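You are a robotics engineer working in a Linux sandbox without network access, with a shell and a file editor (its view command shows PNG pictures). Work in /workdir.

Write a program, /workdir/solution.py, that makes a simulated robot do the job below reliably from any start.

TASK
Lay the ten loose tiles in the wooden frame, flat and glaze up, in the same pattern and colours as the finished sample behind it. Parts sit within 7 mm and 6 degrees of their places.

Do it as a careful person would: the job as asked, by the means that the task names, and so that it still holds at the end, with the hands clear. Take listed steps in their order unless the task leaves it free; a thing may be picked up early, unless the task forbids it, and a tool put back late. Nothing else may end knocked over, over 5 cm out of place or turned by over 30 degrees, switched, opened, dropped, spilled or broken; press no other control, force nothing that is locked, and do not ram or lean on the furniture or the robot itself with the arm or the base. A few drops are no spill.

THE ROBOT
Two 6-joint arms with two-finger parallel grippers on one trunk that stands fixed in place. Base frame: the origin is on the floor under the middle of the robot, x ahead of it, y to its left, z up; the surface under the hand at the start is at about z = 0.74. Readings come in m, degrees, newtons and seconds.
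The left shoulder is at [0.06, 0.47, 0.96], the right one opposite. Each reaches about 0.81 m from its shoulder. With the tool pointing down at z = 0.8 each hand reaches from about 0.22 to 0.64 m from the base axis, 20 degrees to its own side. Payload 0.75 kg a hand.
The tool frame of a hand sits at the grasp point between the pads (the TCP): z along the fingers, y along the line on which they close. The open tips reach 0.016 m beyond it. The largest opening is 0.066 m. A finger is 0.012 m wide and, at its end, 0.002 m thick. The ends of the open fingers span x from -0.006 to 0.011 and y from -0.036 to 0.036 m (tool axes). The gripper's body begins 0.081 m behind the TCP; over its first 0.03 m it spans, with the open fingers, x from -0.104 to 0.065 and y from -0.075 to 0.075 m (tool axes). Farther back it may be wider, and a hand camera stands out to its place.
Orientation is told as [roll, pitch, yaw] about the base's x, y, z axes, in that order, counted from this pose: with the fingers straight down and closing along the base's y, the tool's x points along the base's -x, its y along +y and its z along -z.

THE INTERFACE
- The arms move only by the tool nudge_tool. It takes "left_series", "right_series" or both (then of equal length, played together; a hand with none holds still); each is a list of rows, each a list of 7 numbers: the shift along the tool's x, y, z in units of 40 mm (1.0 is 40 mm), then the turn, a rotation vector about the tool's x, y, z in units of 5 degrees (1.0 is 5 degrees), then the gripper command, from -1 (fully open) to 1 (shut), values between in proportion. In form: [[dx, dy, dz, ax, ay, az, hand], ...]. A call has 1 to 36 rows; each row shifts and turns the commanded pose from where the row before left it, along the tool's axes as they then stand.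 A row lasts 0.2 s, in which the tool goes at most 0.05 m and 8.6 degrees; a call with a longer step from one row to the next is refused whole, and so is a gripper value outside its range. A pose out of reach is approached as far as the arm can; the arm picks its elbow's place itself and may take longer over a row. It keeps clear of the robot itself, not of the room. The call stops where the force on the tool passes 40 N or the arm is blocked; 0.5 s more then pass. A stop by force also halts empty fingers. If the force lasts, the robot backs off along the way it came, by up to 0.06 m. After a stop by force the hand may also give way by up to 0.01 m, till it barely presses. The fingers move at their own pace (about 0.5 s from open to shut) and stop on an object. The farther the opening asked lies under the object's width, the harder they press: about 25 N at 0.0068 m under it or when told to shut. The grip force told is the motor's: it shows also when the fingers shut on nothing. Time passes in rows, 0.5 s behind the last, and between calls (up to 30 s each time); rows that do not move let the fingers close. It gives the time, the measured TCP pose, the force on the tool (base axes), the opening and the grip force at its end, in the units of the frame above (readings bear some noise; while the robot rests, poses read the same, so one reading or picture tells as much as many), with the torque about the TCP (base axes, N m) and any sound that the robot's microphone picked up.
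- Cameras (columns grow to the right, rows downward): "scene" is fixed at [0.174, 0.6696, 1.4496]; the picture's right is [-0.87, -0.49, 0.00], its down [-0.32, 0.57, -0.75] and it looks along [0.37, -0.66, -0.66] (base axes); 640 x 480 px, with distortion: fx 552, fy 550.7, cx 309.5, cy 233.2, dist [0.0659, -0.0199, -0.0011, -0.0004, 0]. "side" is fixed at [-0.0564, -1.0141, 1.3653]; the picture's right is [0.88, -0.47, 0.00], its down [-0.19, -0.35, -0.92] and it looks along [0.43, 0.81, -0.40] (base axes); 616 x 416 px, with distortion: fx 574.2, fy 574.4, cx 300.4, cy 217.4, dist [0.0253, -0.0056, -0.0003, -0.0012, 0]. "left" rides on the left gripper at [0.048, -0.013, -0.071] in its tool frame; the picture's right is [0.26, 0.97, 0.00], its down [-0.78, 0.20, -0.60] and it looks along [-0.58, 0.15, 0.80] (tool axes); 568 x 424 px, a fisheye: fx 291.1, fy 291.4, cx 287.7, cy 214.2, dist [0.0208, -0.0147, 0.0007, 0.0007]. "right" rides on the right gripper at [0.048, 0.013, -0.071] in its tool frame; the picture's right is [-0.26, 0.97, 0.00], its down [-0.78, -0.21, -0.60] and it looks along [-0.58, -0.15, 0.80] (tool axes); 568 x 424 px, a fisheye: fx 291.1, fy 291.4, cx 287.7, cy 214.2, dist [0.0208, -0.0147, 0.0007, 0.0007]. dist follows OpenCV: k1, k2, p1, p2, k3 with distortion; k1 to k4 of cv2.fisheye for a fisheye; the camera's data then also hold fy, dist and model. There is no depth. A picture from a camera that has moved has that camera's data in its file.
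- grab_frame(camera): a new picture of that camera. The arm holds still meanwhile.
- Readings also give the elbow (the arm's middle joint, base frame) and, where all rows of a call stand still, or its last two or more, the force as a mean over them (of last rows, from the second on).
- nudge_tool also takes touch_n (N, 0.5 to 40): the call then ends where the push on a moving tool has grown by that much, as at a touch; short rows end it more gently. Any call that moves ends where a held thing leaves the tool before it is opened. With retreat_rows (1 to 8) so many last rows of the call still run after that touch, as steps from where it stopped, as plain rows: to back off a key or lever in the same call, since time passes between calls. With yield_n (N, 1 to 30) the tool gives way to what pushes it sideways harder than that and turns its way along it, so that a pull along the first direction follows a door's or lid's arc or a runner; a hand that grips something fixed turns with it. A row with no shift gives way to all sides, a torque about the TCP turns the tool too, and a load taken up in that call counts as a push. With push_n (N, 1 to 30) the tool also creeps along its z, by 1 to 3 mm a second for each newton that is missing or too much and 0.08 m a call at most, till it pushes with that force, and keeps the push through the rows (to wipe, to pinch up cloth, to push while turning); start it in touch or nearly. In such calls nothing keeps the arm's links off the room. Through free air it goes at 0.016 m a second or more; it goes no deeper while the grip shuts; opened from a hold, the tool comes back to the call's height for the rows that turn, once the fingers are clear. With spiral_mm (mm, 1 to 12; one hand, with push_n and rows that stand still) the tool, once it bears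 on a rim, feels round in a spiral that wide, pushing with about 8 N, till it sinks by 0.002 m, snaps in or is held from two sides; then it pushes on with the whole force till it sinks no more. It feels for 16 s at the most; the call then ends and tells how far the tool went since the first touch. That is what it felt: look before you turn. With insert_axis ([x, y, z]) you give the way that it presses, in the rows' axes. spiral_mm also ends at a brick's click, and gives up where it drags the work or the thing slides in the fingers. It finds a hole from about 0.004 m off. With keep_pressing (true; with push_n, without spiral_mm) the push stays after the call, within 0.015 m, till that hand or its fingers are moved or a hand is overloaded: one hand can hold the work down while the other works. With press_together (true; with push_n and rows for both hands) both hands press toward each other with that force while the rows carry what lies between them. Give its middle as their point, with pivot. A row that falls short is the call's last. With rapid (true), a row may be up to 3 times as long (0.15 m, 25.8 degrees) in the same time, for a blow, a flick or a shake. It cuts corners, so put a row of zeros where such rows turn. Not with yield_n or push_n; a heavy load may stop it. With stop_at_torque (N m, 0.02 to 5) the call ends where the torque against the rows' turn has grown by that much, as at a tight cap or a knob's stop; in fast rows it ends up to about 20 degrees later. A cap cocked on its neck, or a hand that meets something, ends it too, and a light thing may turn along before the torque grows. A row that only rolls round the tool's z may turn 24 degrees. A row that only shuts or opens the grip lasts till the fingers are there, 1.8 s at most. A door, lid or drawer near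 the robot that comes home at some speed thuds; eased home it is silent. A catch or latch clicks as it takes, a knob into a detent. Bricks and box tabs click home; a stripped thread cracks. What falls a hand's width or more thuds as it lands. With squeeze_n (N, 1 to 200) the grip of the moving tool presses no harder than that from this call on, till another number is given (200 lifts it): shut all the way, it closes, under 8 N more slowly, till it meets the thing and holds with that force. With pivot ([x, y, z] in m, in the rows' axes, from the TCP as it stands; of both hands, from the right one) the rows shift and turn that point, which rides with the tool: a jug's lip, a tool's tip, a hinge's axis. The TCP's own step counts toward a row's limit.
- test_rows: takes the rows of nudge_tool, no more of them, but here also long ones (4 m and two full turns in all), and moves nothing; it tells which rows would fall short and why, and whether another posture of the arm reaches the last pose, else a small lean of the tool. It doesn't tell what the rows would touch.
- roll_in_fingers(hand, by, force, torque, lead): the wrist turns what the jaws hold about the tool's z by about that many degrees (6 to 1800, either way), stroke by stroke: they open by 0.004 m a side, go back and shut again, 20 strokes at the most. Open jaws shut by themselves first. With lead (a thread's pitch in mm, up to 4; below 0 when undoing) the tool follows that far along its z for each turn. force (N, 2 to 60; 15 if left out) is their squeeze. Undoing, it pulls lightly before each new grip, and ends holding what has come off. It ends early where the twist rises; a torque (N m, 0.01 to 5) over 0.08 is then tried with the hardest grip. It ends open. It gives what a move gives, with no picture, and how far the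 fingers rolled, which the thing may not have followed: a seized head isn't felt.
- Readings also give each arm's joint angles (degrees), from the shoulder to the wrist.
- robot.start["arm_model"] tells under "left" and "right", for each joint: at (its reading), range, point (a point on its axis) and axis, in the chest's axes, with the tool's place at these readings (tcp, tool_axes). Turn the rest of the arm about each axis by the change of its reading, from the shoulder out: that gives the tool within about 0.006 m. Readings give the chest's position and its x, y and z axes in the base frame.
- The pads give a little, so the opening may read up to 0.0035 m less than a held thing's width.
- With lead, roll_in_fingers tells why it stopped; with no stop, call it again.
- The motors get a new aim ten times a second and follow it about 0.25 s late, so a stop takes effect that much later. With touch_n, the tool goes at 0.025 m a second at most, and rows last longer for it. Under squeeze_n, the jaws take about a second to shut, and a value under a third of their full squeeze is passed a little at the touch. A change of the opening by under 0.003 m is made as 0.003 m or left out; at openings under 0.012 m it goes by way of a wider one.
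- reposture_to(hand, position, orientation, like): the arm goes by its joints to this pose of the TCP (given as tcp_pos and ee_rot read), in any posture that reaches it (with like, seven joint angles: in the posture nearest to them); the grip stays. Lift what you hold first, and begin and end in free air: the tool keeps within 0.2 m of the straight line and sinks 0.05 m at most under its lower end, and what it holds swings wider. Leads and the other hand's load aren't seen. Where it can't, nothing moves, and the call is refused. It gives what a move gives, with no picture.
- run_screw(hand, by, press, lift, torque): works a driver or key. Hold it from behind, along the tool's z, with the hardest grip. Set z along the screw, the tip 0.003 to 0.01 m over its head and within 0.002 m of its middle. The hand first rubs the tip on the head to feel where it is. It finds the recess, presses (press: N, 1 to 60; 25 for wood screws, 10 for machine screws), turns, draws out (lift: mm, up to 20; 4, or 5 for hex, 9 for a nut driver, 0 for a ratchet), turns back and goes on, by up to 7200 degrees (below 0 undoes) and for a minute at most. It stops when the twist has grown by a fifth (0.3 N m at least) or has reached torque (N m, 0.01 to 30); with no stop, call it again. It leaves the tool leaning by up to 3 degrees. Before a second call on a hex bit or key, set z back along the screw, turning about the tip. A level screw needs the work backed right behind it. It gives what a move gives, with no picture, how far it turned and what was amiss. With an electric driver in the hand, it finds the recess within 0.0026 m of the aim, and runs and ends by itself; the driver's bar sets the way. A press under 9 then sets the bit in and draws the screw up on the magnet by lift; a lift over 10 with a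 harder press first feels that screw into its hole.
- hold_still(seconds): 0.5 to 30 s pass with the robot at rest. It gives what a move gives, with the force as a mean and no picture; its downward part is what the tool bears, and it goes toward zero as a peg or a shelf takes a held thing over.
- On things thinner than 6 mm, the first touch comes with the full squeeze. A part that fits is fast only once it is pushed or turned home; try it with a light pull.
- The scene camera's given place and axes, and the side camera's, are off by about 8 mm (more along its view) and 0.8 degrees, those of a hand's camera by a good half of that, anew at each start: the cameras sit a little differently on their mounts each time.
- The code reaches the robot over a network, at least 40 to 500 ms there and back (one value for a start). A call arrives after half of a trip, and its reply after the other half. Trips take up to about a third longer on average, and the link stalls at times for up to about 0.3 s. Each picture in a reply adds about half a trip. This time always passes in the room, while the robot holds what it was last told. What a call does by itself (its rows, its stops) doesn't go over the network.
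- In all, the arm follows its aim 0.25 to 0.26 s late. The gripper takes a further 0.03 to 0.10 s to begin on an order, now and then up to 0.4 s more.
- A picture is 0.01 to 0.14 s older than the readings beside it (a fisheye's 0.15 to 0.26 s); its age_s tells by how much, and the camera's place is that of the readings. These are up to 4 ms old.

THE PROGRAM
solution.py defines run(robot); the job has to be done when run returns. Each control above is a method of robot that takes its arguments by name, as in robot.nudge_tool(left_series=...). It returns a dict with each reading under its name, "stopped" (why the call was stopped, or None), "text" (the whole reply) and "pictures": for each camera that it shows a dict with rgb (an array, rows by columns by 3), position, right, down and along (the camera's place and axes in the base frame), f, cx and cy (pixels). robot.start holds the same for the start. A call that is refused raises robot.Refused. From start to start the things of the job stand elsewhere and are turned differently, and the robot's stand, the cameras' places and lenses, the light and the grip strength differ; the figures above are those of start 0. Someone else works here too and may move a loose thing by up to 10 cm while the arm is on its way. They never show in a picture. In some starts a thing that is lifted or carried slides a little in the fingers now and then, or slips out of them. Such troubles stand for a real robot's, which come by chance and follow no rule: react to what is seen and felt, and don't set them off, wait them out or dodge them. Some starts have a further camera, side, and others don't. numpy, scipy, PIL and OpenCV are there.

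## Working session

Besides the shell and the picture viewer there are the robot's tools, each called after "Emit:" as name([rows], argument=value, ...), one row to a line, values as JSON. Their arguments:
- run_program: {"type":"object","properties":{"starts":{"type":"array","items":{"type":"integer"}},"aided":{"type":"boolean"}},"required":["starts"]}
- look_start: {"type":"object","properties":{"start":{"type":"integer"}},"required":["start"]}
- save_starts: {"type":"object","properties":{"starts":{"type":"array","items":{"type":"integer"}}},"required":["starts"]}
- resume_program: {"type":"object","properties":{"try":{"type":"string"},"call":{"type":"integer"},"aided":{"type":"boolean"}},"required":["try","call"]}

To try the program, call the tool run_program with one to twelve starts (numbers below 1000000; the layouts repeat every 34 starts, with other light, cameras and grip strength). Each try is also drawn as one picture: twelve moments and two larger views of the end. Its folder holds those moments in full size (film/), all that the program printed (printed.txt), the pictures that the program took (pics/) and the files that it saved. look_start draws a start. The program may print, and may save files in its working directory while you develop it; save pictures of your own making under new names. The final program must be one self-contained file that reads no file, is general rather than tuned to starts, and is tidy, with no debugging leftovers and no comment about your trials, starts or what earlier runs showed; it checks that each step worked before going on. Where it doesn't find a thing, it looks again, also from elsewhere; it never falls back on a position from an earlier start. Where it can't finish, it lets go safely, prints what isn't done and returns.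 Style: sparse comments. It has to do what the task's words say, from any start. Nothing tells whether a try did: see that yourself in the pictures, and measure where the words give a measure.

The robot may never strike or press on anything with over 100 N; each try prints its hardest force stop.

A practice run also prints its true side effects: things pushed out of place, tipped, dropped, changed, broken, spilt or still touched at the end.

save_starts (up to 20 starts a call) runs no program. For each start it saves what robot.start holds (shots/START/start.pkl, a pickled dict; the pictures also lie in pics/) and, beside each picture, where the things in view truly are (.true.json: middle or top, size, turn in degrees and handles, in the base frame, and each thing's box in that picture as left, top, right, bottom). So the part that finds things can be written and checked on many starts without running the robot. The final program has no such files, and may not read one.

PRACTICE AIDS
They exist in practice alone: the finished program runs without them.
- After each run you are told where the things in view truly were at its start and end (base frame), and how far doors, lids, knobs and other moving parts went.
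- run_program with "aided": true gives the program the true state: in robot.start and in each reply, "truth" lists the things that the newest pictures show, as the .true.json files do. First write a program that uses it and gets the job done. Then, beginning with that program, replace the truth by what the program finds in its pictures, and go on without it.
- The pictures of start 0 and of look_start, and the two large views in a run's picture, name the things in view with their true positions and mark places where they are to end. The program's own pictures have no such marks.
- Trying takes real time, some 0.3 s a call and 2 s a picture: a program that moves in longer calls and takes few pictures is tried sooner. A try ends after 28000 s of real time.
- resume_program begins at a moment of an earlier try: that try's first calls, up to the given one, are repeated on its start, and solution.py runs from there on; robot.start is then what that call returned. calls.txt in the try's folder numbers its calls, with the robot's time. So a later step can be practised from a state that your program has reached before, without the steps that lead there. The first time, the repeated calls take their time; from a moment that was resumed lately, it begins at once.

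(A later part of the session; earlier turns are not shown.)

```bash
cd /workdir/dev && cat p3_arm.py p4_find.py
```

```text
class Friction:
    """Per joint, the reading minus the command: a usual part, a part of this posture, and one by direction."""

    DRIFT = np.array([0.05, 0.2, 0.2, 0.1, 0.1, 0.1]) * DEG
    NOISE = np.array([0.03, 0.05, 0.08, 0.45, 0.45, 0.45]) * DEG

    def __init__(self):
        self.parts = np.array([[0, 0.45, 0, 0, 0, 0], np.zeros(6), [-0.1, -0.75, -0.25, -0.1, -0.1, -0.1]]).T * DEG
        doubt = np.array([[0.05, 0.3, 0.2, 0.1, 0.1, 0.1], self.DRIFT / DEG, [0.05, 0.3, 0.15, 0.1, 0.1, 0.1]]).T * DEG
        self.doubt = doubt[:, :, None] ** 2 * np.eye(3)

    def lag(self, way, load):
        return (self.terms(way, load) * self.parts).sum(1)

    @staticmethod
    def terms(way, load):
        scale = np.array([1, load, 1, 1, 1, 1])
        return np.c_[scale, np.ones(6), way * scale]

    def travel(self, angle):
        keep = np.exp(-(angle + 0.3 * DEG) / (15 * DEG))
        self.parts[:, 1] *= keep
        self.doubt = self.doubt * np.outer([1, keep, 1], [1, keep, 1])
        self.doubt[:, 1, 1] += (1 - keep ** 2) * self.DRIFT ** 2

    def learn(self, way, load, lag, moved):
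        h = self.terms(way, load)
        pull = (self.doubt @ h[..., None])[..., 0]
        gain = pull / ((pull * h).sum(1) + self.NOISE ** 2)[:, None] * moved[:, None]
        self.parts += gain * np.clip(lag - self.lag(way, load), -DEG, DEG)[:, None]
        self.doubt -= gain[:, :, None] * pull[:, None]


class Arm:
    """One arm: its joint model, what the pictures have shown about that model's errors, and its moves."""

    # Joint offsets, camera mount shift and turn, shift of the arm's base.
    DOUBT = np.r_[np.array([1.5, 1, 1, 4, 2, 4]) * DEG, [0.005] * 3, [0.5 * DEG] * 3, 0.014, 0.014, 0.004]
    PLAY = np.r_[np.array([0.06, 0.06, 0.06, 0.15, 0.15, 0.15]) * DEG, np.zeros(9)]
    MARGIN = np.array([5, 0.7, 14, 5, 5, 5]) * DEG

    def __init__(self, robot, name):
        self.robot, self.name = robot, name
        model = robot.start["arm_model"][name]
        self.joints = [i for i, (low, high) in enumerate(model["range"]) if high > low]
        axes, chest = np.array(robot.start["chest axes"]).T, np.array(robot.start["chest position"])
        self.zero = np.array(model["at"])[self.joints] * DEG
        self.low, self.high = np.array(model["range"])[self.joints].T * DEG + [self.MARGIN, -self.MARGIN]
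        self.pivots = np.array(model["point"])[self.joints] @ axes.T + chest
        self.axes = np.array(model["axis"])[self.joints] @ axes.T
        self.axes /= np.linalg.norm(self.axes, axis=1)[:, None]
        self.home = (axes @ model["tcp"] + chest, Rotation.from_matrix(axes @ np.array(model["tool_axes"]).T).as_matrix())
        self.shoulder = self.pivots[1]
        self.side = np.sign(self.shoulder[1])
        self.hand = np.linalg.norm(self.home[0] - self.pivots[4])
        self.upper, self.fore = np.linalg.norm(np.diff(self.pivots[[1, 2, 4]], axis=0), axis=1)
        elbow = self.forward(self.high)[3][2] - self.shoulder
        self.droop = np.arccos(elbow[2] / self.upper)
        self.error, self.doubt = np.zeros(15), np.diag(self.DOUBT ** 2)
        self.friction, self.grip, self.way, self.adrift = Friction(), OPEN, np.ones(6), False
        self.read(robot.start)
        self.command, self.aim = self.q, self.forward(self.q)[:2]
        view = View(robot.start["pictures"][name])
        self.mount = (self.aim[1].T @ (view.p - self.aim[0]), self.aim[1].T @ view.R)

    def forward(self, q):
        R, t, axes, pivots = np.eye(3), np.zeros(3), [], []
        for axis, pivot, angle in zip(self.axes, self.pivots, q - self.zero):
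            axes.append(R @ axis)
            pivots.append(R @ pivot + t)
            Q = turn(axis * angle)
            t, R = t + R @ (pivot - Q @ pivot), R @ Q
        return R @ self.home[0] + t, R @ self.home[1], np.array(axes), np.array(pivots)

    def pose(self, q=None, error=None):
        """True place of TIP, true tool axes, and their Jacobian."""
        error = self.error if error is None else error
        p, R, axes, pivots = self.forward((self.q if q is None else q) + error[:6])
        p = p + R @ TIP
        return p + error[12:], R, np.vstack([np.cross(axes, p - pivots).T, axes.T])

    @property
    def tip(self):
        return self.pose()[0]

    def camera(self, error=None):
        error = self.error if error is None else error
        p, R, _ = self.pose(error=error)
        return p + R @ (self.mount[0] + error[6:9] - TIP), R @ turn(error[9:12]) @ self.mount[1]

    def camera_slope(self):
        p, R = self.camera()
        moved = [self.camera(self.error + 1e-5 * d) for d in np.eye(15)]
        return np.array([np.r_[a - p, turn_of(B @ R.T)] for a, B in moved]).T * 1e5

    def sight(self, view):
        """Put a view at the camera's modelled pose; gives the root of that pose's covariance."""
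        view.p, view.R = self.camera()
        return np.c_[self.camera_slope() @ np.linalg.cholesky(self.doubt), full_root(0.0003, 0.08 * DEG)]

    def learn(self, moved, narrow=None):
        """Take over how far a picture moved the view that sight gave."""
        root = np.linalg.cholesky(self.doubt)
        self.error = self.error + root @ moved[:15]
        if narrow is not None:
            self.doubt = root @ narrow[:15] @ narrow[:15].T @ root.T

    def learn_tip(self, seen):
        """Fit the camera's mount to where it sees TIP, given in the camera's axes."""
        arm = turn(self.error[9:12]) @ self.mount[1] @ seen
        slope = np.c_[np.zeros((3, 6)), np.eye(3), np.cross(np.eye(3), arm).T, np.zeros((3, 3))]
        gain = self.doubt @ slope.T @ np.linalg.inv(slope @ self.doubt @ slope.T + np.eye(3) * 0.0004 ** 2)
        self.error = self.error + gain @ (TIP - self.mount[0] - self.error[6:9] - arm)
        self.doubt = self.doubt - gain @ slope @ self.doubt

    def read(self, state):
        """Take the joint readings, refined by the TCP's, which are rounded apart from them."""
        self.state, self.gap = state, state[self.name + "_finger_gap"]
        q = np.array(state[self.name + "_joint angles"])[self.joints] * DEG
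        R = Rotation.from_euler("xyz", state[self.name + "_ee_rot"], degrees=True).as_matrix() @ TOOL_DOWN
        p, Q, axes, pivots = self.forward(q)
        J = np.vstack([6 * np.cross(axes, p - pivots).T, axes.T])
        miss = np.r_[6 * (state[self.name + "_tcp_pos"] - p), turn_of(R @ Q.T)]
        self.q = q + np.linalg.solve(J.T @ J + np.eye(6), J.T @ miss)

    def spare(self, tip, R):
        """How much reach is left at this pose; low down, the shoulder's limit cuts it short."""
        wrist = tip - self.error[12:] - R @ (TIP + UP * self.hand) - self.shoulder
        out, up = np.linalg.norm(wrist[..., :2], axis=-1), wrist[..., 2]
        tilt = np.minimum(np.arctan2(out, up), self.droop + self.error[1])
        return self.fore - np.hypot(out - self.upper * np.sin(tilt), up - self.upper * np.cos(tilt))

    def approach(self, tip, R, q, free):
        """Set the free joints, within their limits, for the tip's place first and the tool's turn second."""
        weight = np.array([1.0] * 3 + [0.02 if len(free) > 3 else 0] * 3)
        for _ in range(40):
            p, Q, J = self.pose(q)
            miss, joints = np.r_[tip - p, turn_of(R @ Q.T)] * weight, free
            for _ in range(2):
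                A, step = J[:, joints] * weight[:, None], np.zeros(6)
                step[joints] = np.linalg.solve(A.T @ A + 1e-8 * np.eye(len(joints)), A.T @ miss)
                joints = [j for j in joints if not (q[j] <= self.low[j] and step[j] < 0 or q[j] >= self.high[j] and step[j] > 0)]
            q = np.clip(q + step * min(1, 0.4 / (np.abs(step).max() + 1e-12)), self.low, self.high)
            if np.abs(step).max() < 1e-4:
                break
        return q

    def postures(self, tip, R):
        """The joint readings, for either bend of the wrist, that truly give this pose."""
        wrist = tip - R @ (TIP + UP * self.hand) - self.shoulder - self.error[12:]
        q = np.array([-self.side * bearing(wrist), 35 * DEG, 80 * DEG, 0, 0, 0]) - self.error[:6]
        for _ in range(12):
            _, _, axes, pivots = self.forward(q + self.error[:6])
            J = np.cross(axes[:3], pivots[4] - pivots[:3]).T
            step = np.linalg.solve(J.T @ J + 1e-7 * np.eye(3), J.T @ (wrist + self.shoulder - pivots[4]))
            q[:3] += step * min(1, 0.5 / (np.abs(step).max() + 1e-12))
            q[2] = max(q[2], self.low[2])
        _, Q, axes, _ = self.forward(q + self.error[:6])
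        side = np.cross(axes[3], axes[4])
        basis = np.array([axes[3], axes[4], side]).T
        M = basis.T @ R @ Q.T @ basis
        found = []
        for sign in (1, -1):
            bend = [np.arctan2(sign * M[1, 0], -sign * M[2, 0]), sign * np.arccos(np.clip(M[0, 0], -1, 1)),
                    np.arctan2(sign * M[0, 1], sign * M[0, 2])]
            goal = self.approach(tip, R, wrap(q + np.r_[0, 0, 0, bend]), list(range(6)))
            p, Q1, _ = self.pose(goal)
            if np.linalg.norm(p - tip) < 0.001 and np.linalg.norm(turn_of(Q1 @ R.T)) < 2 * DEG:
                found.append(goal)
        return found

    def route(self, tip, R, start, step=0.025):
        """Joint targets that take the tip along a straight line while the tool turns as evenly as it can to R."""
        p, R0, _ = self.pose(start)
        swing, options = turn_of(R @ R0.T), []
        for goal in self.postures(tip, R):
            n = int(max(np.linalg.norm(tip - p) / step, np.abs(goal - start).max() / (8 * DEG))) + 1
            path, q, worst = [], start, 0
            for s in np.arange(1, n) / n:
                Q = turn(swing * s) @ R0
                q = self.approach(p + (tip - p) * s, Q, np.r_[q[:3], start[3] + (goal[3] - start[3]) * s, q[4:]], [0, 1, 2, 4, 5])
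                worst = max(worst, np.linalg.norm(turn_of(self.pose(q)[1] @ Q.T)))
                path.append(q)
            if np.abs(q - goal).max() > 40 * DEG:
                path = [self.approach(p + (tip - p) * s, R, start + (goal - start) * s, [0, 1, 2]) for s in np.arange(1, n) / n]
                worst += 60 * DEG
            options.append((worst + 0.03 * np.abs(goal - start).max() + 0.3 * max(abs(goal[3]) - 100 * DEG, 0), path + [goal]))
        if not options:
            raise Upset("out of reach")
        return min(options, key=lambda option: option[0])[1]

    def line(self, tip, step=0.006):
        """Joint targets for a short straight move with the wrist at rest, as its joints stick and slip."""
        p, R, _ = self.pose()
        n = int(np.linalg.norm(tip - p) / step) + 1
        return [self.approach(p + (tip - p) * k / n, R, self.q, [0, 1, 2]) for k in range(1, n + 1)]

    def send(self, commands):
        """Play joint commands as rows of tool steps, splitting any that are too long."""
        squeeze = float(np.clip(1 - 2 * self.grip / OPEN, -1, 1))
        rows = []
        for command in commands:
            (p, R), (p1, R1) = self.aim, self.forward(command)[:2]
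            spin = turn_of(R.T @ R1)
            n = int(max(np.linalg.norm(p1 - p) / 0.045, np.linalg.norm(spin) / (8 * DEG))) + 1
            for _ in range(n):
                rows.append([*map(float, np.r_[R.T @ (p1 - p) / 0.04, spin / (5 * DEG)] / n), squeeze])
                R = R @ turn(spin / n)
            self.command, self.aim = command, (p1, R1)
        for first in range(0, len(rows), 36):
            self.read(self.robot.nudge_tool(**{self.name + "_series": rows[first:first + 36]}))
            if self.state["stopped"]:
                self.command, self.aim, self.adrift = self.q, self.forward(self.q)[:2], True
                raise Upset(self.state["stopped"])

    def anchor(self):
        """After a stop the commanded pose is unknown; a move to the present pose makes it known again."""
        pose = [self.state[self.name + key] for key in ("_tcp_pos", "_ee_rot", "_joint angles")]
        self.adrift = False
        self.read(self.robot.reposture_to(hand=self.name, position=pose[0], orientation=pose[1], like=pose[2]))
        self.command, self.aim = self.q, self.forward(self.q)[:2]

    def load(self, q):
        return np.linalg.norm((self.forward(q)[3][4] - self.shoulder)[:2]) / 0.55

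    def follow(self, path, free=True):
        """Run through joint targets, leading each joint by its friction, and learn that friction in free air."""
        travel = np.abs(path - self.q).max(0)
        self.friction.travel(travel[:3].max())
        self.doubt = self.doubt + np.diag(self.PLAY ** 2) * min(1, 0.1 + travel.max() / (20 * DEG))
        commands, before, lag, moved = [], self.q, self.q - self.command, np.zeros(6, bool)
        for q in path:
            moves = np.abs(q - before) > 0.03 * DEG
            self.way, moved = np.where(moves, np.sign(q - before), self.way), moved | moves
            lag = np.where(moves, self.friction.lag(self.way, self.load(q)), lag)
            commands.append(q - lag)
            before = np.where(moves, q, before)
        self.send(commands + commands[-1:])
        if free:
            self.friction.learn(self.way, self.load(self.q), self.q - self.command, moved)

    def fingers(self, opening):
        self.grip = opening
        self.send([self.command])
def grid(a, b):
    return np.stack(np.meshgrid(a, b, indexing="ij"), -1).reshape(-1, 2)


def visible_tones(view, bodies, points):
    distance = np.linalg.norm(points - view.p, axis=1)
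    clear = view.shows(points) & (cast(view.p, (points - view.p) / distance[:, None], bodies)[0] > distance - 0.002)
    return tone(sample(view.rgb, view.pixels(points)[None])[0])[clear]


def wood_tone(view, bodies, frame):
    """The board's tone, which serves as the picture's white balance; None if little of it shows."""
    flat = grid(np.linspace(-0.13, 0.13, 14), np.linspace(-0.4, 0.4, 40))
    tones = visible_tones(view, bodies, frame.p + np.c_[flat, np.full(len(flat), BOARD_Z - FLOOR_Z)] @ frame.R.T)
    return np.median(tones, 0) if len(tones) > 30 else None


def hues_of(chroma, white=0.36):
    """How much of each glaze's colour a chroma shows; white gets a fixed share."""
    size = np.linalg.norm(GLAZES, axis=1)
    along = chroma @ GLAZES.T / size
    across = np.sqrt(np.maximum((chroma ** 2).sum(-1)[..., None] - along ** 2, 0))
    return np.insert(np.clip((along - across) / size, 0, 1), 0, white, axis=-1)


def tile_hues(view, bodies, tile, wood):
    """Hues of a tile's top and of those sides that show large enough, and the top's tone."""
    flat = grid(np.linspace(-0.75, 0.75, 7), np.linspace(-0.75, 0.75, 5))
    top = visible_tones(view, bodies, tile.p + (np.c_[flat, np.ones(len(flat))] * tile.half) @ tile.R.T)
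    if len(top) < 12:
        return hues_of(np.zeros(2)), None
    hues = np.percentile(hues_of(top[:, 1:] - wood[1:] + WOOD), 60, axis=0)
    for k in range(4):
        line = heading(k * np.pi / 2) + np.linspace(-0.7, 0.7, 9)[:, None] * heading((k + 1) * np.pi / 2)
        line = tile.p + (line * tile.half + UP * 0.001) @ tile.R.T
        side = visible_tones(view, bodies, line)
        if len(side) > 6 and np.linalg.norm(view.pixels(line[4]) - view.pixels(line[4] + UP * THICK)) > 9:
            hues = np.maximum(hues, 0.6 * hues_of(np.median(side, 0)[1:] - wood[1:] + WOOD))
    return hues, np.median(top, 0)


def edge_maps(view, centre, yaw, span, cell, length):
    """Tone steps across x and across y, averaged along that length, on a level plane seen from above."""
    n, k = int(2 * span / cell) | 1, int(length / cell) | 1
    u = (np.arange(n) - n // 2) * cell
    px = view.pixels(centre + np.c_[grid(u, u), np.zeros(n * n)] @ about_z(yaw).T).reshape(n, n, 2)
    tones, hidden = tone(sample(cv2.GaussianBlur(view.rgb, (0, 0), 0.7), px)), sample(view.hidden, px, 1)
    for angle in np.arange(0, 90, 5):
        M = cv2.getRotationMatrix2D((n // 2, n // 2), -float(angle), 1)
        turned, blind = cv2.warpAffine(tones, M, (n, n)), cv2.warpAffine(hidden, M, (n, n), borderValue=1)
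        maps = []
        for axis, box in enumerate(((k, 1), (1, k))):
            step = sum(np.roll(turned, -d, axis) - np.roll(turned, d, axis) for d in (1, 2)) / 2
            maps.append(cv2.blur(step * (cv2.blur(blind, (5, 5)) < 0.01)[..., None], box))
        yield yaw + angle * DEG, maps


def peaks(score, least, yaw, centre, cell):
    spots = np.argwhere((score > least) & (score == cv2.dilate(score, np.ones((15, 15), np.uint8))))
    return [(score[i, j], centre + about_z(yaw) @ [(i - len(score) // 2) * cell, (j - len(score) // 2) * cell, 0])
            for i, j in spots]


def frame_in(view, centre, span):
    """The best fitting frame within that span of a place, or None."""
    cell, found, centre = 0.004, [], np.r_[centre[:2], RAIL_Z]
    step = tone(PAINT["rail"][0]) - tone(PAINT["floor"][0])
    inner, outer = round(FRAME_IN / cell), round(FRAME_OUT / cell)
    for yaw, maps in edge_maps(view, centre, 0, span + FRAME_OUT, cell, 0.18):
        sides = []
        for axis, sign in itertools.product((0, 1), (1, -1)):
            inward = cv2.dilate(sign * maps[axis] @ step, np.ones((3, 3), np.uint8))
            outward = cv2.dilate(-sign * maps[axis] @ step, np.ones((3, 3), np.uint8))
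            sides.append(np.clip(np.minimum(np.roll(inward, -sign * inner, axis), 1.5 * np.roll(outward, -sign * outer, axis))
                                 / (step @ step), 0, 0.8))
        found += [(*spot, yaw) for spot in peaks(np.mean(sides, 0), 0.2, yaw, centre, cell)]
    best = None
    for _, p, yaw in sorted(found, key=lambda spot: -spot[0])[:4]:
        frame = Frame(p, wrap(yaw, np.pi / 2))
        edges = align(view, [frame], [frame], {frame: flat_root(0.005, 3 * DEG)}, ((10, 10), (4, 1), (3, 1)))
        if edges and edges.count > 80:
            frame.fit, frame.shown = edges.fit.mean(), edges.count
            if best is None or frame.fit > best.fit:
                best = frame
    return best


def tile_spots(view, centre, span, height):
    """Places, turns and cell counts where the view shows the outline of a tile's top at that height."""
    cell, found, centre = 0.0025, [], np.r_[centre[:2], height]
    half = round(WIDTH / 2 / cell)
    for yaw, maps in edge_maps(view, centre, 0, span, cell, 0.036):
        steps = [np.tanh(np.sqrt(np.einsum("ijk,ijk->ij", m, m)) / 0.17) for m in maps]
        shapes = [(1, yaw, 0, [np.roll(steps[axis], d, axis) for axis in (0, 1) for d in (half, -half)])]
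        for axis in (0, 1):
            sides = [np.roll(steps[axis], d, axis) for d in (2 * half, -2 * half)]
            sides += [np.roll(steps[1 - axis], (d, e), (0, 1)) for d in (half, -half) for e in (half, -half)]
            shapes.append((2, yaw + axis * np.pi / 2, 0.5 * steps[axis], sides))
        inside = 0.3 * np.maximum(*steps)
        for cells, long_way, seam, sides in shapes:
            score = (np.mean(sides, 0) + np.min(sides, 0)) / 2 - np.maximum(seam, inside)
            found += [(*spot, long_way, cells) for spot in peaks(score, 0.38, yaw, centre, cell)]
    kept = []
    for spot in sorted(found, key=lambda spot: -spot[0]):
        if all(np.linalg.norm(spot[1] - other[1]) > 0.012 or spot[3] != other[3] for other in kept):
            kept.append(spot)
    return kept[:24]


def read_sample(view, frame, wood):
    """Hues of the sample's cells and the strength of the seams below and right of them; None if not in view."""
    def spread(u, v, yaw):
        return (u[..., None] * np.array([np.cos(SAMPLE_SLOPE), 0, np.sin(SAMPLE_SLOPE)])
                + v[..., None] * np.array([0.0, 1.0, 0.0])) @ about_z(yaw).T

    tones = tone(cv2.GaussianBlur(view.rgb, (0, 0), 0.7))
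    steep = np.sqrt(sum((cv2.Sobel(tones, -1, *d) ** 2).sum(2) for d in ((1, 0), (0, 1))))
    steep = cv2.GaussianBlur(np.tanh(steep / 0.3) * (1 - view.hidden), (0, 0), 1)
    middles = ((CELLS - 1) / 2 - np.arange(CELLS)) * PITCH
    lines, runs = (CELLS / 2 - np.arange(CELLS + 1)) * PITCH, (middles[:, None] + [-0.012, 0.012]).ravel()
    on, off = (np.vstack([grid(a, runs), grid(runs, a)]) for a in (lines, middles))
    weights = np.r_[np.full(len(on), 1 / len(on)), np.full(len(off), -1 / len(off))]
    centre, yaw = np.r_[frame.p[:2] + [0.25, 0], SAMPLE_Z], 0
    for shifts, spins in ((grid(np.arange(-0.08, 0.081, 0.006), np.arange(-0.15, 0.151, 0.004)), np.arange(-12, 13, 4)),
                          (grid(*[np.arange(-0.006, 0.007, 0.0015)] * 2), np.arange(-3, 3.1, 1))):
        centres, turns = centre + np.c_[shifts, np.zeros(len(shifts))], yaw + spins * DEG
        scores = np.array([sample(steep, view.pixels(centres[:, None] + spread(*np.vstack([on, off]).T, a))) @ weights
                           for a in turns])
        i, j = np.unravel_index(scores.argmax(), scores.shape)
        centre, yaw = centres[j], turns[i]
    cells = grid(middles, middles)[:, None] + grid(*[np.linspace(-0.016, 0.016, 4)] * 2)
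    cells = centre + spread(cells[..., 0], cells[..., 1], yaw)
    if scores.max() < 0.46 or view.shows(cells.reshape(-1, 3)).mean() < 0.97:
        return None
    chroma = sample(tones, view.pixels(cells))[..., 1:] - wood[1:] + WOOD
    seams = [[sample(steep, view.pixels(centre + spread(*(grid(middles, middles) + side).T, yaw))[None])[0]
              for side in sides] for sides in ([(-PITCH / 2, d) for d in (-0.015, 0, 0.015)],
                                               [(d, -PITCH / 2) for d in (-0.015, 0, 0.015)])]
    return np.median(hues_of(chroma, 0.22), axis=1), np.median(seams, axis=1)


def best_pattern(hues, seams, tiles):
    """The slots for these tiles that agree best with the sample's hues and seams, or None."""
    @functools.cache
    def fill(free, stock):
        if not free:
            return 0, ()
        cell, best = free[0], (-np.inf, ())
        shapes = [((cell,), 0), ((cell, cell + CELLS), seams[0][cell])]
        shapes += [((cell, cell + 1), seams[1][cell])] if (cell + 1) % CELLS else []
        for (cells, seam), (count, colour) in itertools.product(shapes, set(stock)):
            if len(cells) == count and set(cells) <= set(free):
                i = stock.index((count, colour))
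                score, rest = fill(tuple(c for c in free if c not in cells), stock[:i] + stock[i + 1:])
                best = max(best, (score + hues[cells, COLOURS.index(colour)].sum() - seam, ((cells, colour), *rest)))
        return best

    score, parts = fill(tuple(range(CELLS ** 2)), tuple(sorted((tile.cells, tile.colour) for tile in tiles)))
    return [Slot(*part) for part in parts] if np.isfinite(score) else None


def seen_tip(view, arm):
    """Where a hand's camera sees TIP between the open fingers, in its own axes."""
    view.p, view.R = arm.mount
    ends = []
    for side in (-1, 1):
        corner = view.pixels(TIP + [0, side * arm.gap / 2, 0]).astype(int) - 45
        patch = view.rgb[corner[1]:corner[1] + 90, corner[0]:corner[0] + 90].max(2)
        patch = cv2.resize(patch, None, fx=4, fy=4, interpolation=cv2.INTER_CUBIC)
        dark = cv2.morphologyEx((patch < np.percentile(patch, 8) + 32).astype(np.uint8), cv2.MORPH_OPEN, np.ones((5, 5), np.uint8))
        _, labels, stats, _ = cv2.connectedComponentsWithStats(dark)
        finger = np.argwhere(labels == 1 + stats[1:, cv2.CC_STAT_AREA].argmax())[:, ::-1]
        ends.append((finger[(finger @ [0.6 * side, 1]).argmin()] + 0.5) / 4 - 0.5 + corner)
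    rays = view.rays(ends)
    ranges = np.linalg.lstsq(np.c_[-rays[0], rays[1]], [0, arm.gap, 0], rcond=None)[0]
    return ranges @ rays / 2 @ view.R
```

```bash
cd /workdir/dev && cat p5_world.py p6_plan.py
```

```text
class World:
    """What the pictures have shown of the frame, the tiles and the sample."""

    def __init__(self, frame):
        self.frame, self.tiles, self.readings = frame, [], []
        self.board = Body([frame.p[0] + 0.01, frame.p[1], BOARD_Z - BOARD_HALF[2]], frame.yaw, [(np.zeros(3), BOARD_HALF, "wood")])
        table = (UP * TABLE_Z, np.eye(3), 2 * LEVEL)
        easel = (np.r_[frame.p[:2] + [0.25, 0], SAMPLE_Z], turn([0, -SAMPLE_SLOPE, 0]), np.array([0.18, 0.2, 0.003]))
        self.furniture = [table, easel] + self.board.boxes()

    @property
    def bodies(self):
        return [self.frame] + [tile for tile in self.tiles if tile.found]

    def boxes(self, without=None):
        return self.furniture + [box for body in self.bodies if body is not without for box in body.boxes()]

    def walls(self, without, level):
        """The boxes that stand above that level."""
        return [box for box in self.boxes(without) if box[0][2] + box[2][2] > level + 0.003]

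    def level(self, p):
        """Height of what a tile with this middle would lie on."""
        framed = (np.abs(self.frame.local(p)[..., :2]) < FRAME_IN).all(-1)
        return np.where(framed, FLOOR_Z, np.where(self.on_board(p, 0), BOARD_Z, TABLE_Z))

    def on_board(self, p, margin):
        return (np.abs(self.board.local(p)[..., :2]) < BOARD_HALF[:2] + margin).all(-1)

    def lay(self, tile):
        level = self.level(tile.p)
        tile.p, tile.R, tile.flat = tile.p * LEVEL + UP * (level + THICK / 2), about_z(tile.yaw), True
        tile.carrier = self.frame if level == FLOOR_Z else None

    def refit(self, view, tile, shift=0.007, spin=6 * DEG):
        """Seek a tile near its place, lying flat or else propped on something; keep a pose only if it fits."""
        bodies = self.bodies if tile in self.bodies else self.bodies + [tile]
        before = tile.p, tile.R, tile.flat
        reach = int(np.clip(2.2 * shift * view.f[0] / np.linalg.norm(tile.p - view.p), 6, 60))
        best = 0.0, before
        for flat in (True, False):
            tile.p, tile.R, tile.flat = before
            if flat or tile.flat:
                self.lay(tile)
            if not flat and tile.flat:
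                tile.p, tile.flat = tile.p + UP * 0.004, False
            root = flat_root(shift, spin) if flat else np.diag([shift, shift, 0.004, 8 * DEG, 8 * DEG, spin])
            edges = align(view, bodies, [tile], {tile: root}, ((reach, 50 if flat else 150), (max(reach // 4, 4), 10), (3, 1)))
            if edges:
                score = edges.rate(tile)
                if flat:
                    score -= 40 * max(-clearance(tile.place(tile.rim), self.walls(tile, tile.p[2] - THICK / 2)) - 0.003, 0)
                else:
                    score -= 0.08 + 40 * max(abs(self.support(tile)) - 0.003, 0)
                if score > max(best[0], 0.42) and tile.shown >= 3 and tile.fit > 0.3:
                    best = score, (tile.p, tile.R, flat)
            if best[0] > 0.85:
                break
        tile.p, tile.R, tile.flat = best[1]
        if tile.flat or (tile.tilt < 2.5 * DEG and tile.p[2] < self.level(tile.p) + THICK / 2 + 0.0025):
            self.lay(tile)
        return best[0]

    def support(self, tile):
        """How far a tile's underside hovers over the things beneath it."""
        return clearance(tile.place(tile.rim * 0.97 - UP * THICK / 2), self.boxes(tile))

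    def observe(self, view, root, loose, held=None):
        """Fit the view and all bodies together, those in loose less bound to their places; None if that fails."""
        bodies = self.bodies
        before = [(body.p, body.R) for body in bodies]
        free = {view: root}
        for body in bodies:
            slack = 0.0025 if body in loose else 0.0006
            spin = slack / (0.2 if body is self.frame else 0.07)
            free[body] = held[1] if held and body is held[0] else flat_root(slack, spin) if body.flat else full_root(slack, spin)
        edges = align(view, bodies, bodies, free, ((12, 1), (5, 1), (3, 1)) if view.fisheye else ((4, 1), (3, 1)))
        for body in bodies:
            body.fit, body.shown = 0.0, 0
            if edges:
                edges.rate(body)
        if edges and edges.fit.mean() > 0.35:
            return edges
        for body, pose in zip(bodies, before):
            body.p, body.R = pose
        return None

    def review(self, view):
        """Seek those bodies anew that should show well and do not; one that is missed twice is lost."""
        for body in self.bodies:
            way = view.p - body.p
            plain = body.shown >= 6 and way[2] > 0.35 * np.linalg.norm(way) and body.carrier is not view
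            if plain and body.fit < 0.25 and not (self.refind_frame(view) if body is self.frame else self.refit(view, body)):
                body.missed += 1
                body.found = body.missed < 2
            elif plain:
                body.missed = 0

    def refind_frame(self, view):
        """Seek the frame round its last place; the tiles in it are taken to have gone with it."""
        seen, frame = frame_in(view, self.frame.p, 0.14), self.frame
        if seen is None or seen.fit < 0.5:
            return False
        Q = seen.R @ frame.R.T
        for tile in self.tiles:
            if tile.carrier is frame:
                tile.p, tile.R = seen.p + Q @ (tile.p - frame.p), Q @ tile.R
        frame.p, frame.R, frame.found, frame.missed = seen.p, seen.R, True, 0
        return True

    def study(self, view):
        """Note the colours of the tiles and of the sample."""
        wood = wood_tone(view, self.bodies, self.frame)
        if wood is not None:
            for tile in self.bodies[1:]:
                if tile.fit > 0.45:
                    tile.paint(tile_hues(view, self.bodies, tile, wood)[0])
            reading = read_sample(view, self.frame, wood)
            self.readings += [reading] if reading else []

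    def discover(self, view, heights):
        """Add the unknown tiles that the view shows with their tops at these heights, or match them to lost ones."""
        wood = wood_tone(view, self.bodies, self.frame)
        if wood is None:
            return
        options = []
        for height in heights:
            for score, p, yaw, cells in tile_spots(view, self.board.p, BOARD_HALF[1] + 0.06, height):
                tile = Tile(p - UP * THICK / 2, yaw, "white", cells)
                if not self.on_board(p, 0.02) or self.taken(tile):
                    continue
                hues, top = tile_hues(view, self.bodies + [tile], tile, wood)
                tile.paint(hues)
                if top is None or np.linalg.norm(top[1:] - wood[1:]) < 0.1 and top[0] < wood[0] + 0.15:
                    continue
                tile.flat = abs(self.level(p) + THICK - height) < 0.002
                fit = self.refit(view, tile, 0.004, 4 * DEG)
                if fit > 0.52 and (tile.colour != "white" or top[0] > wood[0] - 0.15):
                    options.append((fit + score + tile.flat, tile))
        for _, tile in sorted(options, key=lambda option: -option[0]):
            if not self.taken(tile):
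                self.adopt(tile)

    def taken(self, tile):
        """Whether a known tile already fills this one's place."""
        inner = tile.place(tile.rim * 0.6 + UP * 0.002)
        return any((np.abs(other.local(inner)) < other.half + UP * 0.002).all(1).any() for other in self.bodies[1:])

    def adopt(self, seen):
        lost = [tile for tile in self.tiles if not tile.found and tile.cells == seen.cells and seen.colour in (tile.colour, "white")]
        if lost:
            tile = min(lost, key=lambda tile: np.linalg.norm(tile.p - seen.p) + (tile.colour != seen.colour))
            tile.p, tile.R, tile.flat, tile.carrier, tile.found, tile.missed = seen.p, seen.R, seen.flat, seen.carrier, True, 0
        elif len(self.bodies) <= TILES:
            self.tiles.append(seen)

    def pattern(self):
        """The slots for the tiles found and in how many cells they differ from the sample; None while anything is missing."""
        tiles = self.bodies[1:]
        if not self.readings or len(tiles) != TILES or sum(tile.cells for tile in tiles) != CELLS ** 2:
            return None
        hues = np.max([hues for hues, _ in self.readings], axis=0)
        slots = best_pattern(hues, np.mean([seams for _, seams in self.readings], axis=0), tiles)
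        if slots is None:
            return None
        shown = np.array(COLOURS)[hues.argmax(1)].reshape(CELLS, CELLS)
        return slots, sum(shown[tuple(spot)] != slot.colour for slot in slots for spot in slot.spots)

    def misfit(self, slot):
        """How far a slot's tile lies from its place, and by what angle."""
        tile = slot.tile
        return (np.linalg.norm(self.frame.local(tile.p) - slot.middle),
                abs(wrap(tile.yaw - self.frame.yaw - slot.yaw, tile.period)))

    def seated(self, slot, shift, spin):
        off, turned = self.misfit(slot)
        return slot.tile.found and slot.tile.flat and off < shift and turned < spin
Grasp = collections.namedtuple("Grasp", "cost arm tile point axes opening")
Push = collections.namedtuple("Push", "cost arm tile contact way end axes nose standoff")
Landing = collections.namedtuple("Landing", "cost place R")

ROOM = 0.0021
STEEPEST = 47 * DEG
SLACK = 0.003


@functools.cache
def shoves(cells):
    """Straight pushes with one point, in a tile's axes: contacts, normals, ways, and the tile's pose after each mm."""
    half = Tile(np.zeros(3), 0, "white", cells).half
    rays = []
    for k, slant in itertools.product(range(4), np.arange(-20, 21, 10) * DEG):
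        normal, along = heading(k * np.pi / 2), heading((k + 1) * np.pi / 2)
        n = int((np.abs(along) @ half - 0.008) / 0.003)
        rays += [(along * 0.003 * i - normal * half, normal, heading(k * np.pi / 2 + slant)) for i in range(-n, n + 1)]
    contacts, normals, ways = map(np.array, zip(*rays))
    gyration = 0.5 * half @ half
    shift, spin, poses = np.zeros_like(ways), np.zeros(len(ways)), []
    for _ in range(28):
        lever, normal = (np.einsum("nij,nj->ni", about_z(spin), v) for v in (contacts, normals))
        inertia = gyration + (lever ** 2).sum(1)
        step = (gyration * ways + lever * (lever * ways).sum(1)[:, None]) / inertia[:, None]
        shift, spin = shift + 0.001 * step, spin + 0.001 * np.cross(lever, ways)[:, 2] / inertia
        poses.append(np.c_[shift, spin, (step * normal).sum(1) > np.cos(30 * DEG) * np.linalg.norm(step, axis=1)])
    poses = np.stack(poses, 1)
    return contacts, normals, ways, poses[..., :3], poses[..., 3], np.logical_and.accumulate(poses[..., 4] > 0, axis=1)


def far_grip(tile):
    """How far behind its middle a tile may be gripped."""
    return 0.034 if tile.cells == 2 else 0.011


def push_cost(short):
    return np.minimum(short / 0.003, 1 + short / 0.02)


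class Planner:
    """Chooses grasps, places to let go and pushes, within the arms' reach and clear of other things."""

    def __init__(self, world, arms, slots):
        self.world, self.arms, self.slots, self.arm = world, arms, slots, None
        self.rng = np.random.default_rng(0)
        self.assign()

    def shortfall(self, arm, slot, tile):
        """How far short of its slot this arm would have to let a tile go."""
        frame, shorts = self.world.frame, np.arange(0, 0.3, 0.002)
        best = shorts[-1]
        for azimuth in frame.yaw + slot.yaw + np.arange(0, 6, tile.period):
            tips = frame.place(slot.middle - np.outer(shorts, [1, 0, 0])) - heading(azimuth) * far_grip(tile)
            best = shorts[arm.spare(tips, leaning(azimuth, STEEPEST)) > SLACK].min(initial=best)
        return best

    def assign(self):
        """Give each slot a tile, and order the slots: far rows first, and in a row the hardest to reach."""
        tiles = self.world.bodies[1:]
        nearest = [min(self.arms, key=lambda arm: np.linalg.norm(arm.shoulder - tile.p)) for tile in tiles]
        short = np.array([[self.shortfall(arm, slot, tile) for arm, tile in zip(nearest, tiles)] for slot in self.slots])
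        other = np.array([[100 * (slot.cells != tile.cells) + 10 * (slot.colour != tile.colour)
                           + 0.05 * np.linalg.norm(self.world.frame.place(slot.middle) - tile.p) ** 2 for tile in tiles] for slot in self.slots])
        rank = {}
        for i, j in zip(*linear_sum_assignment(short + other)):
            slot = self.slots[i]
            slot.tile, rank[slot] = tiles[j], (slot.spots[:, 0].max(), -short[i, j], -abs(slot.middle[1]))
        self.slots.sort(key=rank.get)

    def berth(self, slot):
        """The place for a slot's tile that best keeps off its neighbours, and the room left there."""
        frame, steps = self.world.frame, np.arange(-0.005, 0.0051, 0.0004)
        shifts = np.c_[grid(steps, steps), np.zeros(len(steps) ** 2)]
        places = frame.place(slot.middle + shifts)
        rims = places[:, None] + slot.tile.rim @ about_z(frame.yaw + slot.yaw).T - UP * 0.003
        walls = self.world.walls(slot.tile, FLOOR_Z)
        room = gaps(rims, [box for box, gap in zip(walls, gaps(rims[len(rims) // 2], walls)) if gap.min() < 0.012]).min(-1)
        off = np.linalg.norm(shifts, axis=1)
        risk = (1 / (1 + np.exp(np.minimum(room / 0.00055, 30)))).sum(0) + 0.25 * (off / 0.007) ** 2 + 300 * np.maximum(off - 0.0042, 0)
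        return places[risk.argmin()], room[:, risk.argmin()].min(initial=0.01)

    def lack(self, arm, tile, places, yaws):
        """How much reach and finger room this arm lacks to grasp a tile that lies flat at these poses."""
        boxes, best = self.world.walls(tile, BOARD_Z), np.full(len(places), np.inf)
        for way in np.arange(0, 6, tile.period):
            spins = about_z(yaws + way)
            tips, R = places - spins[:, :, 0] * far_grip(tile), spins @ leaning(0, STEEPEST)
            lack = np.maximum(SLACK + 0.005 - arm.spare(tips, R), 0)
            near = lack < 0.02
            room = clearance(tips[near, None] + hand_points(0.061, 0.005) @ R[near].transpose(0, 2, 1), boxes)
            lack[near] += 3 * np.maximum(0.004 - room, 0)
            best = np.minimum(best, lack + 0.03 * ~near)
        return best

    def spots(self, slot):
        """Where a slot's tile may be let go, with the cost of finishing from there: in its slot, short of it, or for the other arm."""
        world, frame, tile = self.world, self.world.frame, slot.tile
        (berth, room), shorts = self.berth(slot), np.arange(0, 0.16, 0.002)
        line, yaw = berth - np.outer(shorts, frame.R[:, 0]), frame.yaw + slot.yaw
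        free = clearance(line[:, None] + tile.rim @ about_z(yaw).T, world.walls(tile, FLOOR_Z)) > min(room, 0.0015) - 0.0012
        free = np.logical_and.accumulate(free | (shorts == 0))
        places, yaws, costs = line[free], np.full(free.sum(), yaw), push_cost(shorts[free])
        aside = grid(np.arange(-0.09, 0.07, 0.02), np.arange(-0.33, 0.34, 0.02))
        aside = frame.place(np.c_[aside, np.zeros(len(aside))])
        aside[:, 2] = world.level(aside) + THICK / 2
        for yaw, level in itertools.product(frame.yaw + np.arange(0, tile.period, np.pi / 2), (BOARD_Z, FLOOR_Z)):
            rims = aside[:, None] + tile.rim @ about_z(yaw).T
            free = (world.level(rims) == level).all(1) & (clearance(rims, world.walls(tile, level)) > 0.004)
            free &= gaps(rims - UP * 0.02, world.walls(tile, level)[1:]).min(axis=(0, 2)) > 0.012
            places, yaws, costs = np.r_[places, aside[free]], np.r_[yaws, [yaw] * free.sum()], np.r_[costs, [12] * free.sum()]
        for arm in self.arms:
            onward = 2.6 + push_cost(self.shortfall(arm, slot, tile)) + np.linalg.norm(places - berth, axis=1)
            better = np.flatnonzero(onward < costs)
            if len(better):
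                better = better[self.lack(arm, tile, places[better], yaws[better]) == 0]
                costs[better] = onward[better]
        return places, yaws, costs

    def landing(self, arm, tile, hold, spots, now, slack):
        """The best of the spots that the arm reaches with the tile held so, turning little from the tool axes now."""
        places, yaws, costs = spots
        options = []
        for way in np.arange(0, 6, tile.period):
            R = about_z(yaws + way) @ hold[1].T
            spare = arm.spare(places - R @ hold[0] + UP * 0.005, R)
            swing = np.arccos(np.clip(((R * now).sum((1, 2)) - 1) / 2, -1, 1))
            cost = costs + 0.1 * swing + 0.5 * np.clip(1 - spare / 0.025, 0, 1) + np.where(spare < slack, np.inf, 0)
            options.append(Landing(cost.min(), places[cost.argmin()], R[cost.argmin()]))
        return min(options, key=lambda option: option.cost)

    def grasps(self, tile, margin):
        boxes = self.world.boxes(tile)
        backs = np.array([0, 0.4, 0.7, 1] if tile.cells == 2 else [0, 0.5, 1]) * far_grip(tile)
        backs = backs if tile.flat else np.r_[backs, -backs[1:], 1.3 * backs[-1]]
        for arm, way, lean, back in itertools.product(self.arms, np.arange(0, 6, tile.period), np.linspace(23 * DEG, STEEPEST, 5), backs):
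            point, axes = UP * max(0.003 - margin, 0) * 0.7 - heading(way) * back, leaning(way, lean)
            tip, R = tile.place(point), tile.R @ axes
            spare = arm.spare(tip, R)
            if spare < SLACK:
                continue
            rooms = clearance(tip + np.array([hand_points(o) for o in (WIDTH, 0.057, 0.061, OPEN)]) @ R.T, boxes)
            room, opening = max((min(room, rooms[0], (o - WIDTH) / 2, 0.004), o) for room, o in zip(rooms[1:], (0.057, 0.061, OPEN)))
            if room >= margin:
                cost = (0.2 * ((lean - 32 * DEG) / (15 * DEG)) ** 2 + 0.3 * (back / far_grip(tile)) ** 2 + 300 * (0.004 - room)
                        + 0.3 * max(1 - spare / 0.025, 0) + 10 * (OPEN - opening))
                yield Grasp(cost, arm, tile, point, axes, opening)

    def transfer(self, slot, margin):
        """The grasp from which the tile gets into its slot most easily."""
        tile, spots, options = slot.tile, self.spots(slot), []
        for grasp in self.grasps(tile, margin):
            hold = -grasp.point @ grasp.axes, grasp.axes.T
            landing = self.landing(grasp.arm, tile, hold, spots, tile.R @ grasp.axes, SLACK)
            options.append((grasp._replace(cost=grasp.cost + landing.cost + self.jitter(slot)), landing, hold))
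        for grasp, landing, hold in sorted(options, key=lambda option: option[0].cost):
            if (grasp.cost < np.inf and grasp.arm.postures(tile.place(grasp.point), tile.R @ grasp.axes)
                    and grasp.arm.postures(landing.place - landing.R @ hold[0] + UP * 0.005, landing.R)):
                return grasp
        return None

    def jitter(self, slot):
        """Varies the choice once a slot has taken many tries."""
        return 0.1 * max(slot.tries - 4, 0) * self.rng.random()

    def stance(self, tile, contact, normal, way, length, margin):
        """The best way for shut fingers to make this push, given in the tile's axes, or None."""
        boxes, options = self.world.boxes(tile), []
        depth = 0.0026 + 0.7 * margin
        touch = tile.place(contact + UP * THICK / 2) - UP * depth
        normal, direction = heading(bearing(tile.R @ normal)), heading(bearing(tile.R @ way))
        for arm, swing, lean in itertools.product(self.arms, np.arange(-75, 76, 25) * DEG, np.linspace(5 * DEG, STEEPEST, 5)):
            R = leaning(bearing(touch - arm.shoulder) + swing, lean)
            points = hand_points(0) @ R.T
            low = points[points[:, 2] < depth - 0.0005]
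            nose = low[low @ normal > (low @ normal).max() - 0.0007].mean(0) * LEVEL
            track = touch - nose + np.outer([-0.007, -0.004, -0.002, length / 2, length], direction)
            spare = arm.spare(track, R).min()
            if spare < SLACK:
                continue
            rooms = clearance(track[:, None] + points, boxes)
            room, standoff = max((min(rooms[i:].min(), standoff, 0.004), standoff) for i, standoff in enumerate((0.007, 0.004, 0.002)))
            if room >= margin:
                cost = (60 * nose @ normal + 300 * (0.004 - room) + 0.4 * max(1 - spare / 0.04, 0) + 0.2 * abs(lean - 22 * DEG)
                        + (0.2 * np.linalg.norm(turn_of(R @ arm.pose()[1].T)) if arm is self.arm else 0.5 + 0.1 * abs(swing)))
                end = self.world.frame.local(touch + direction * length)
                options.append(Push(cost, arm, tile, tile.local(touch), tile.R.T @ direction, end, R, nose, standoff))
        for push in sorted(options, key=lambda push: push.cost):
            if push.arm.postures(touch - push.nose, push.axes):
                return push
        return None

    def shove(self, tile, error, margin):
        """The push that most lessens error(places, yaws) without running the tile into anything."""
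        contacts, normals, ways, shifts, spins, sticks = shoves(tile.cells)
        now = error(tile.p[None], np.array([tile.yaw]))[0]
        steps = np.array([1, 2, 3, 4, 5, 7, 9, 12, 15, 19, 23, 27])
        places, yaws = tile.place(shifts[:, steps]), tile.yaw + spins[:, steps]
        walls, outline = self.world.walls(tile, tile.p[2] - THICK / 2), tile.rim[::5]
        walls = [box for box, gap in zip(walls, gaps(tile.place(tile.rim), walls)) if gap.min() < 0.04]
        room = clearance(places.reshape(-1, 1, 3) + outline @ about_z(yaws.ravel()).transpose(0, 2, 1), walls).reshape(yaws.shape)
        squeeze = np.maximum.accumulate(np.maximum(min(clearance(tile.place(outline), walls), 0) - room, 0), axis=1)
        cost = error(places.reshape(-1, 3), yaws.ravel()).reshape(yaws.shape) + 2 * squeeze + 0.00002 * steps
        cost = np.where(sticks[:, steps], cost, np.inf) + 0.01 * (1 - (ways * normals).sum(1))[:, None]
        refused = []
        for i, j in zip(*np.unravel_index(np.argsort(cost, axis=None), cost.shape)):
            if cost[i, j] > now - min(0.25 * now, 0.004) or len(refused) > 30:
                return None
            length = 0.001 * (steps[j] + 1)
            if not any(np.linalg.norm(contacts[i] - contact) < 0.007 and length > 0.6 * other for contact, other in refused):
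                push = self.stance(tile, contacts[i], normals[i], ways[i], length, margin)
                if push:
                    return push
                refused.append((contacts[i], length))
        return None

    def play(self, slot, way):
        """How far a slot's tile can go that way before its row is packed against the rail."""
        beyond = [self.play(other, way) + PITCH - WIDTH for other in self.slots if slot.borders(other, way)]
        return min(beyond, default=FRAME_IN - (CELLS * PITCH - PITCH + WIDTH) / 2)

    def widen(self, slot, berth, margin):
        """A push that moves a laid neighbour out of a slot that is too tight."""
        frame, options = self.world.frame, []
        middle = frame.local(berth)
        for axis in (0, 1):
            faces, found = [FRAME_IN - sign * middle[axis] for sign in (1, -1)], []
            for sign, other in itertools.product((1, -1), self.slots):
                way = sign * np.eye(3)[axis]
                if other.done and slot.borders(other, way):
                    rim = frame.local(other.tile.place(other.tile.rim))
                    face = ((rim - middle) @ way)[np.abs(rim - middle)[:, 1 - axis] < slot.half[1 - axis] + 0.002].min(initial=1)
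                    gain = (other.middle - middle) @ way - other.half[axis] + min(self.play(other, way), 0.004) - face
                    faces.append(face)
                    found.append((gain, other.tile, way))
            options += found if min(faces) - slot.half[axis] < ROOM else []
        for gain, tile, way in sorted(options, key=lambda option: -option[0]):
            if gain < 0.0012:
                break
            normal = np.round(way @ frame.R.T @ tile.R)
            across = np.cross(UP, normal)
            within = np.abs(np.cross(UP, way)) @ slot.half
            for edge in (0.011, 0.018, 0.025):
                aside = np.clip(0, *(tile.local(berth) @ across + np.array([edge - within, within - edge])))
                push = self.stance(tile, across * aside - normal * tile.half, normal, normal, gain + 0.0005, margin)
                if push:
                    return push
        return None

    def downhill(self, tile, goal, extra, margin):
        """A push on the raised side of a propped tile, on to the goal and that much farther."""
        normals = [heading(k * np.pi / 2) for k in range(4)]
        normals.sort(key=lambda normal: tile.R[2] @ (normal * tile.half) - 0.5 * np.clip(tile.local(goal) @ normal, -0.01, 0.01))
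        for normal in normals[:2]:
            length = np.clip((goal - tile.p) @ heading(bearing(tile.R @ normal)), 0, 0.02) + extra
            push = self.stance(tile, -normal * tile.half, normal, normal, length, margin)
            if push:
                return push
        return None

    def next_move(self, slot, margin):
        """The grasp or push that brings a slot's tile nearer to its place, or None."""
        frame, tile = self.world.frame, slot.tile
        (berth, room), (off, turned) = self.berth(slot), self.world.misfit(slot)

        def error(places, yaws):
            spin = np.abs(wrap(yaws - frame.yaw - slot.yaw, tile.period))
            return np.abs((places - berth) @ frame.R[:, :2]).sum(1) + 0.8 * spin * np.linalg.norm(tile.half)

        def lack(places, yaws):
            return np.min([self.lack(arm, tile, places, yaws) for arm in self.arms], axis=0)

        if room < ROOM and off > 0.02 and slot.widened < 5 and (push := self.widen(slot, berth, margin)):
            slot.widened += 1
            return push
        slot.tries += 1
        if not tile.flat and off < 0.018 and turned < 15 * DEG and slot.tries % 5:
            if push := self.downhill(tile, berth, 0.003 + turned * tile.half[0], margin):
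                return push
        grasp = self.transfer(slot, margin)
        if tile.flat and tile.carrier is frame:
            cost = push_cost(error(tile.p[None], np.array([tile.yaw]))[0])
            if (grasp is None or cost < 2 + grasp.cost - self.jitter(slot)) and (push := self.shove(tile, error, margin)):
                return push
        if grasp or self.world.seated(slot, *LOOSE):
            return grasp
        return self.shove(tile, lack, margin) if tile.flat else self.downhill(tile, tile.p, 0.015, margin)
```

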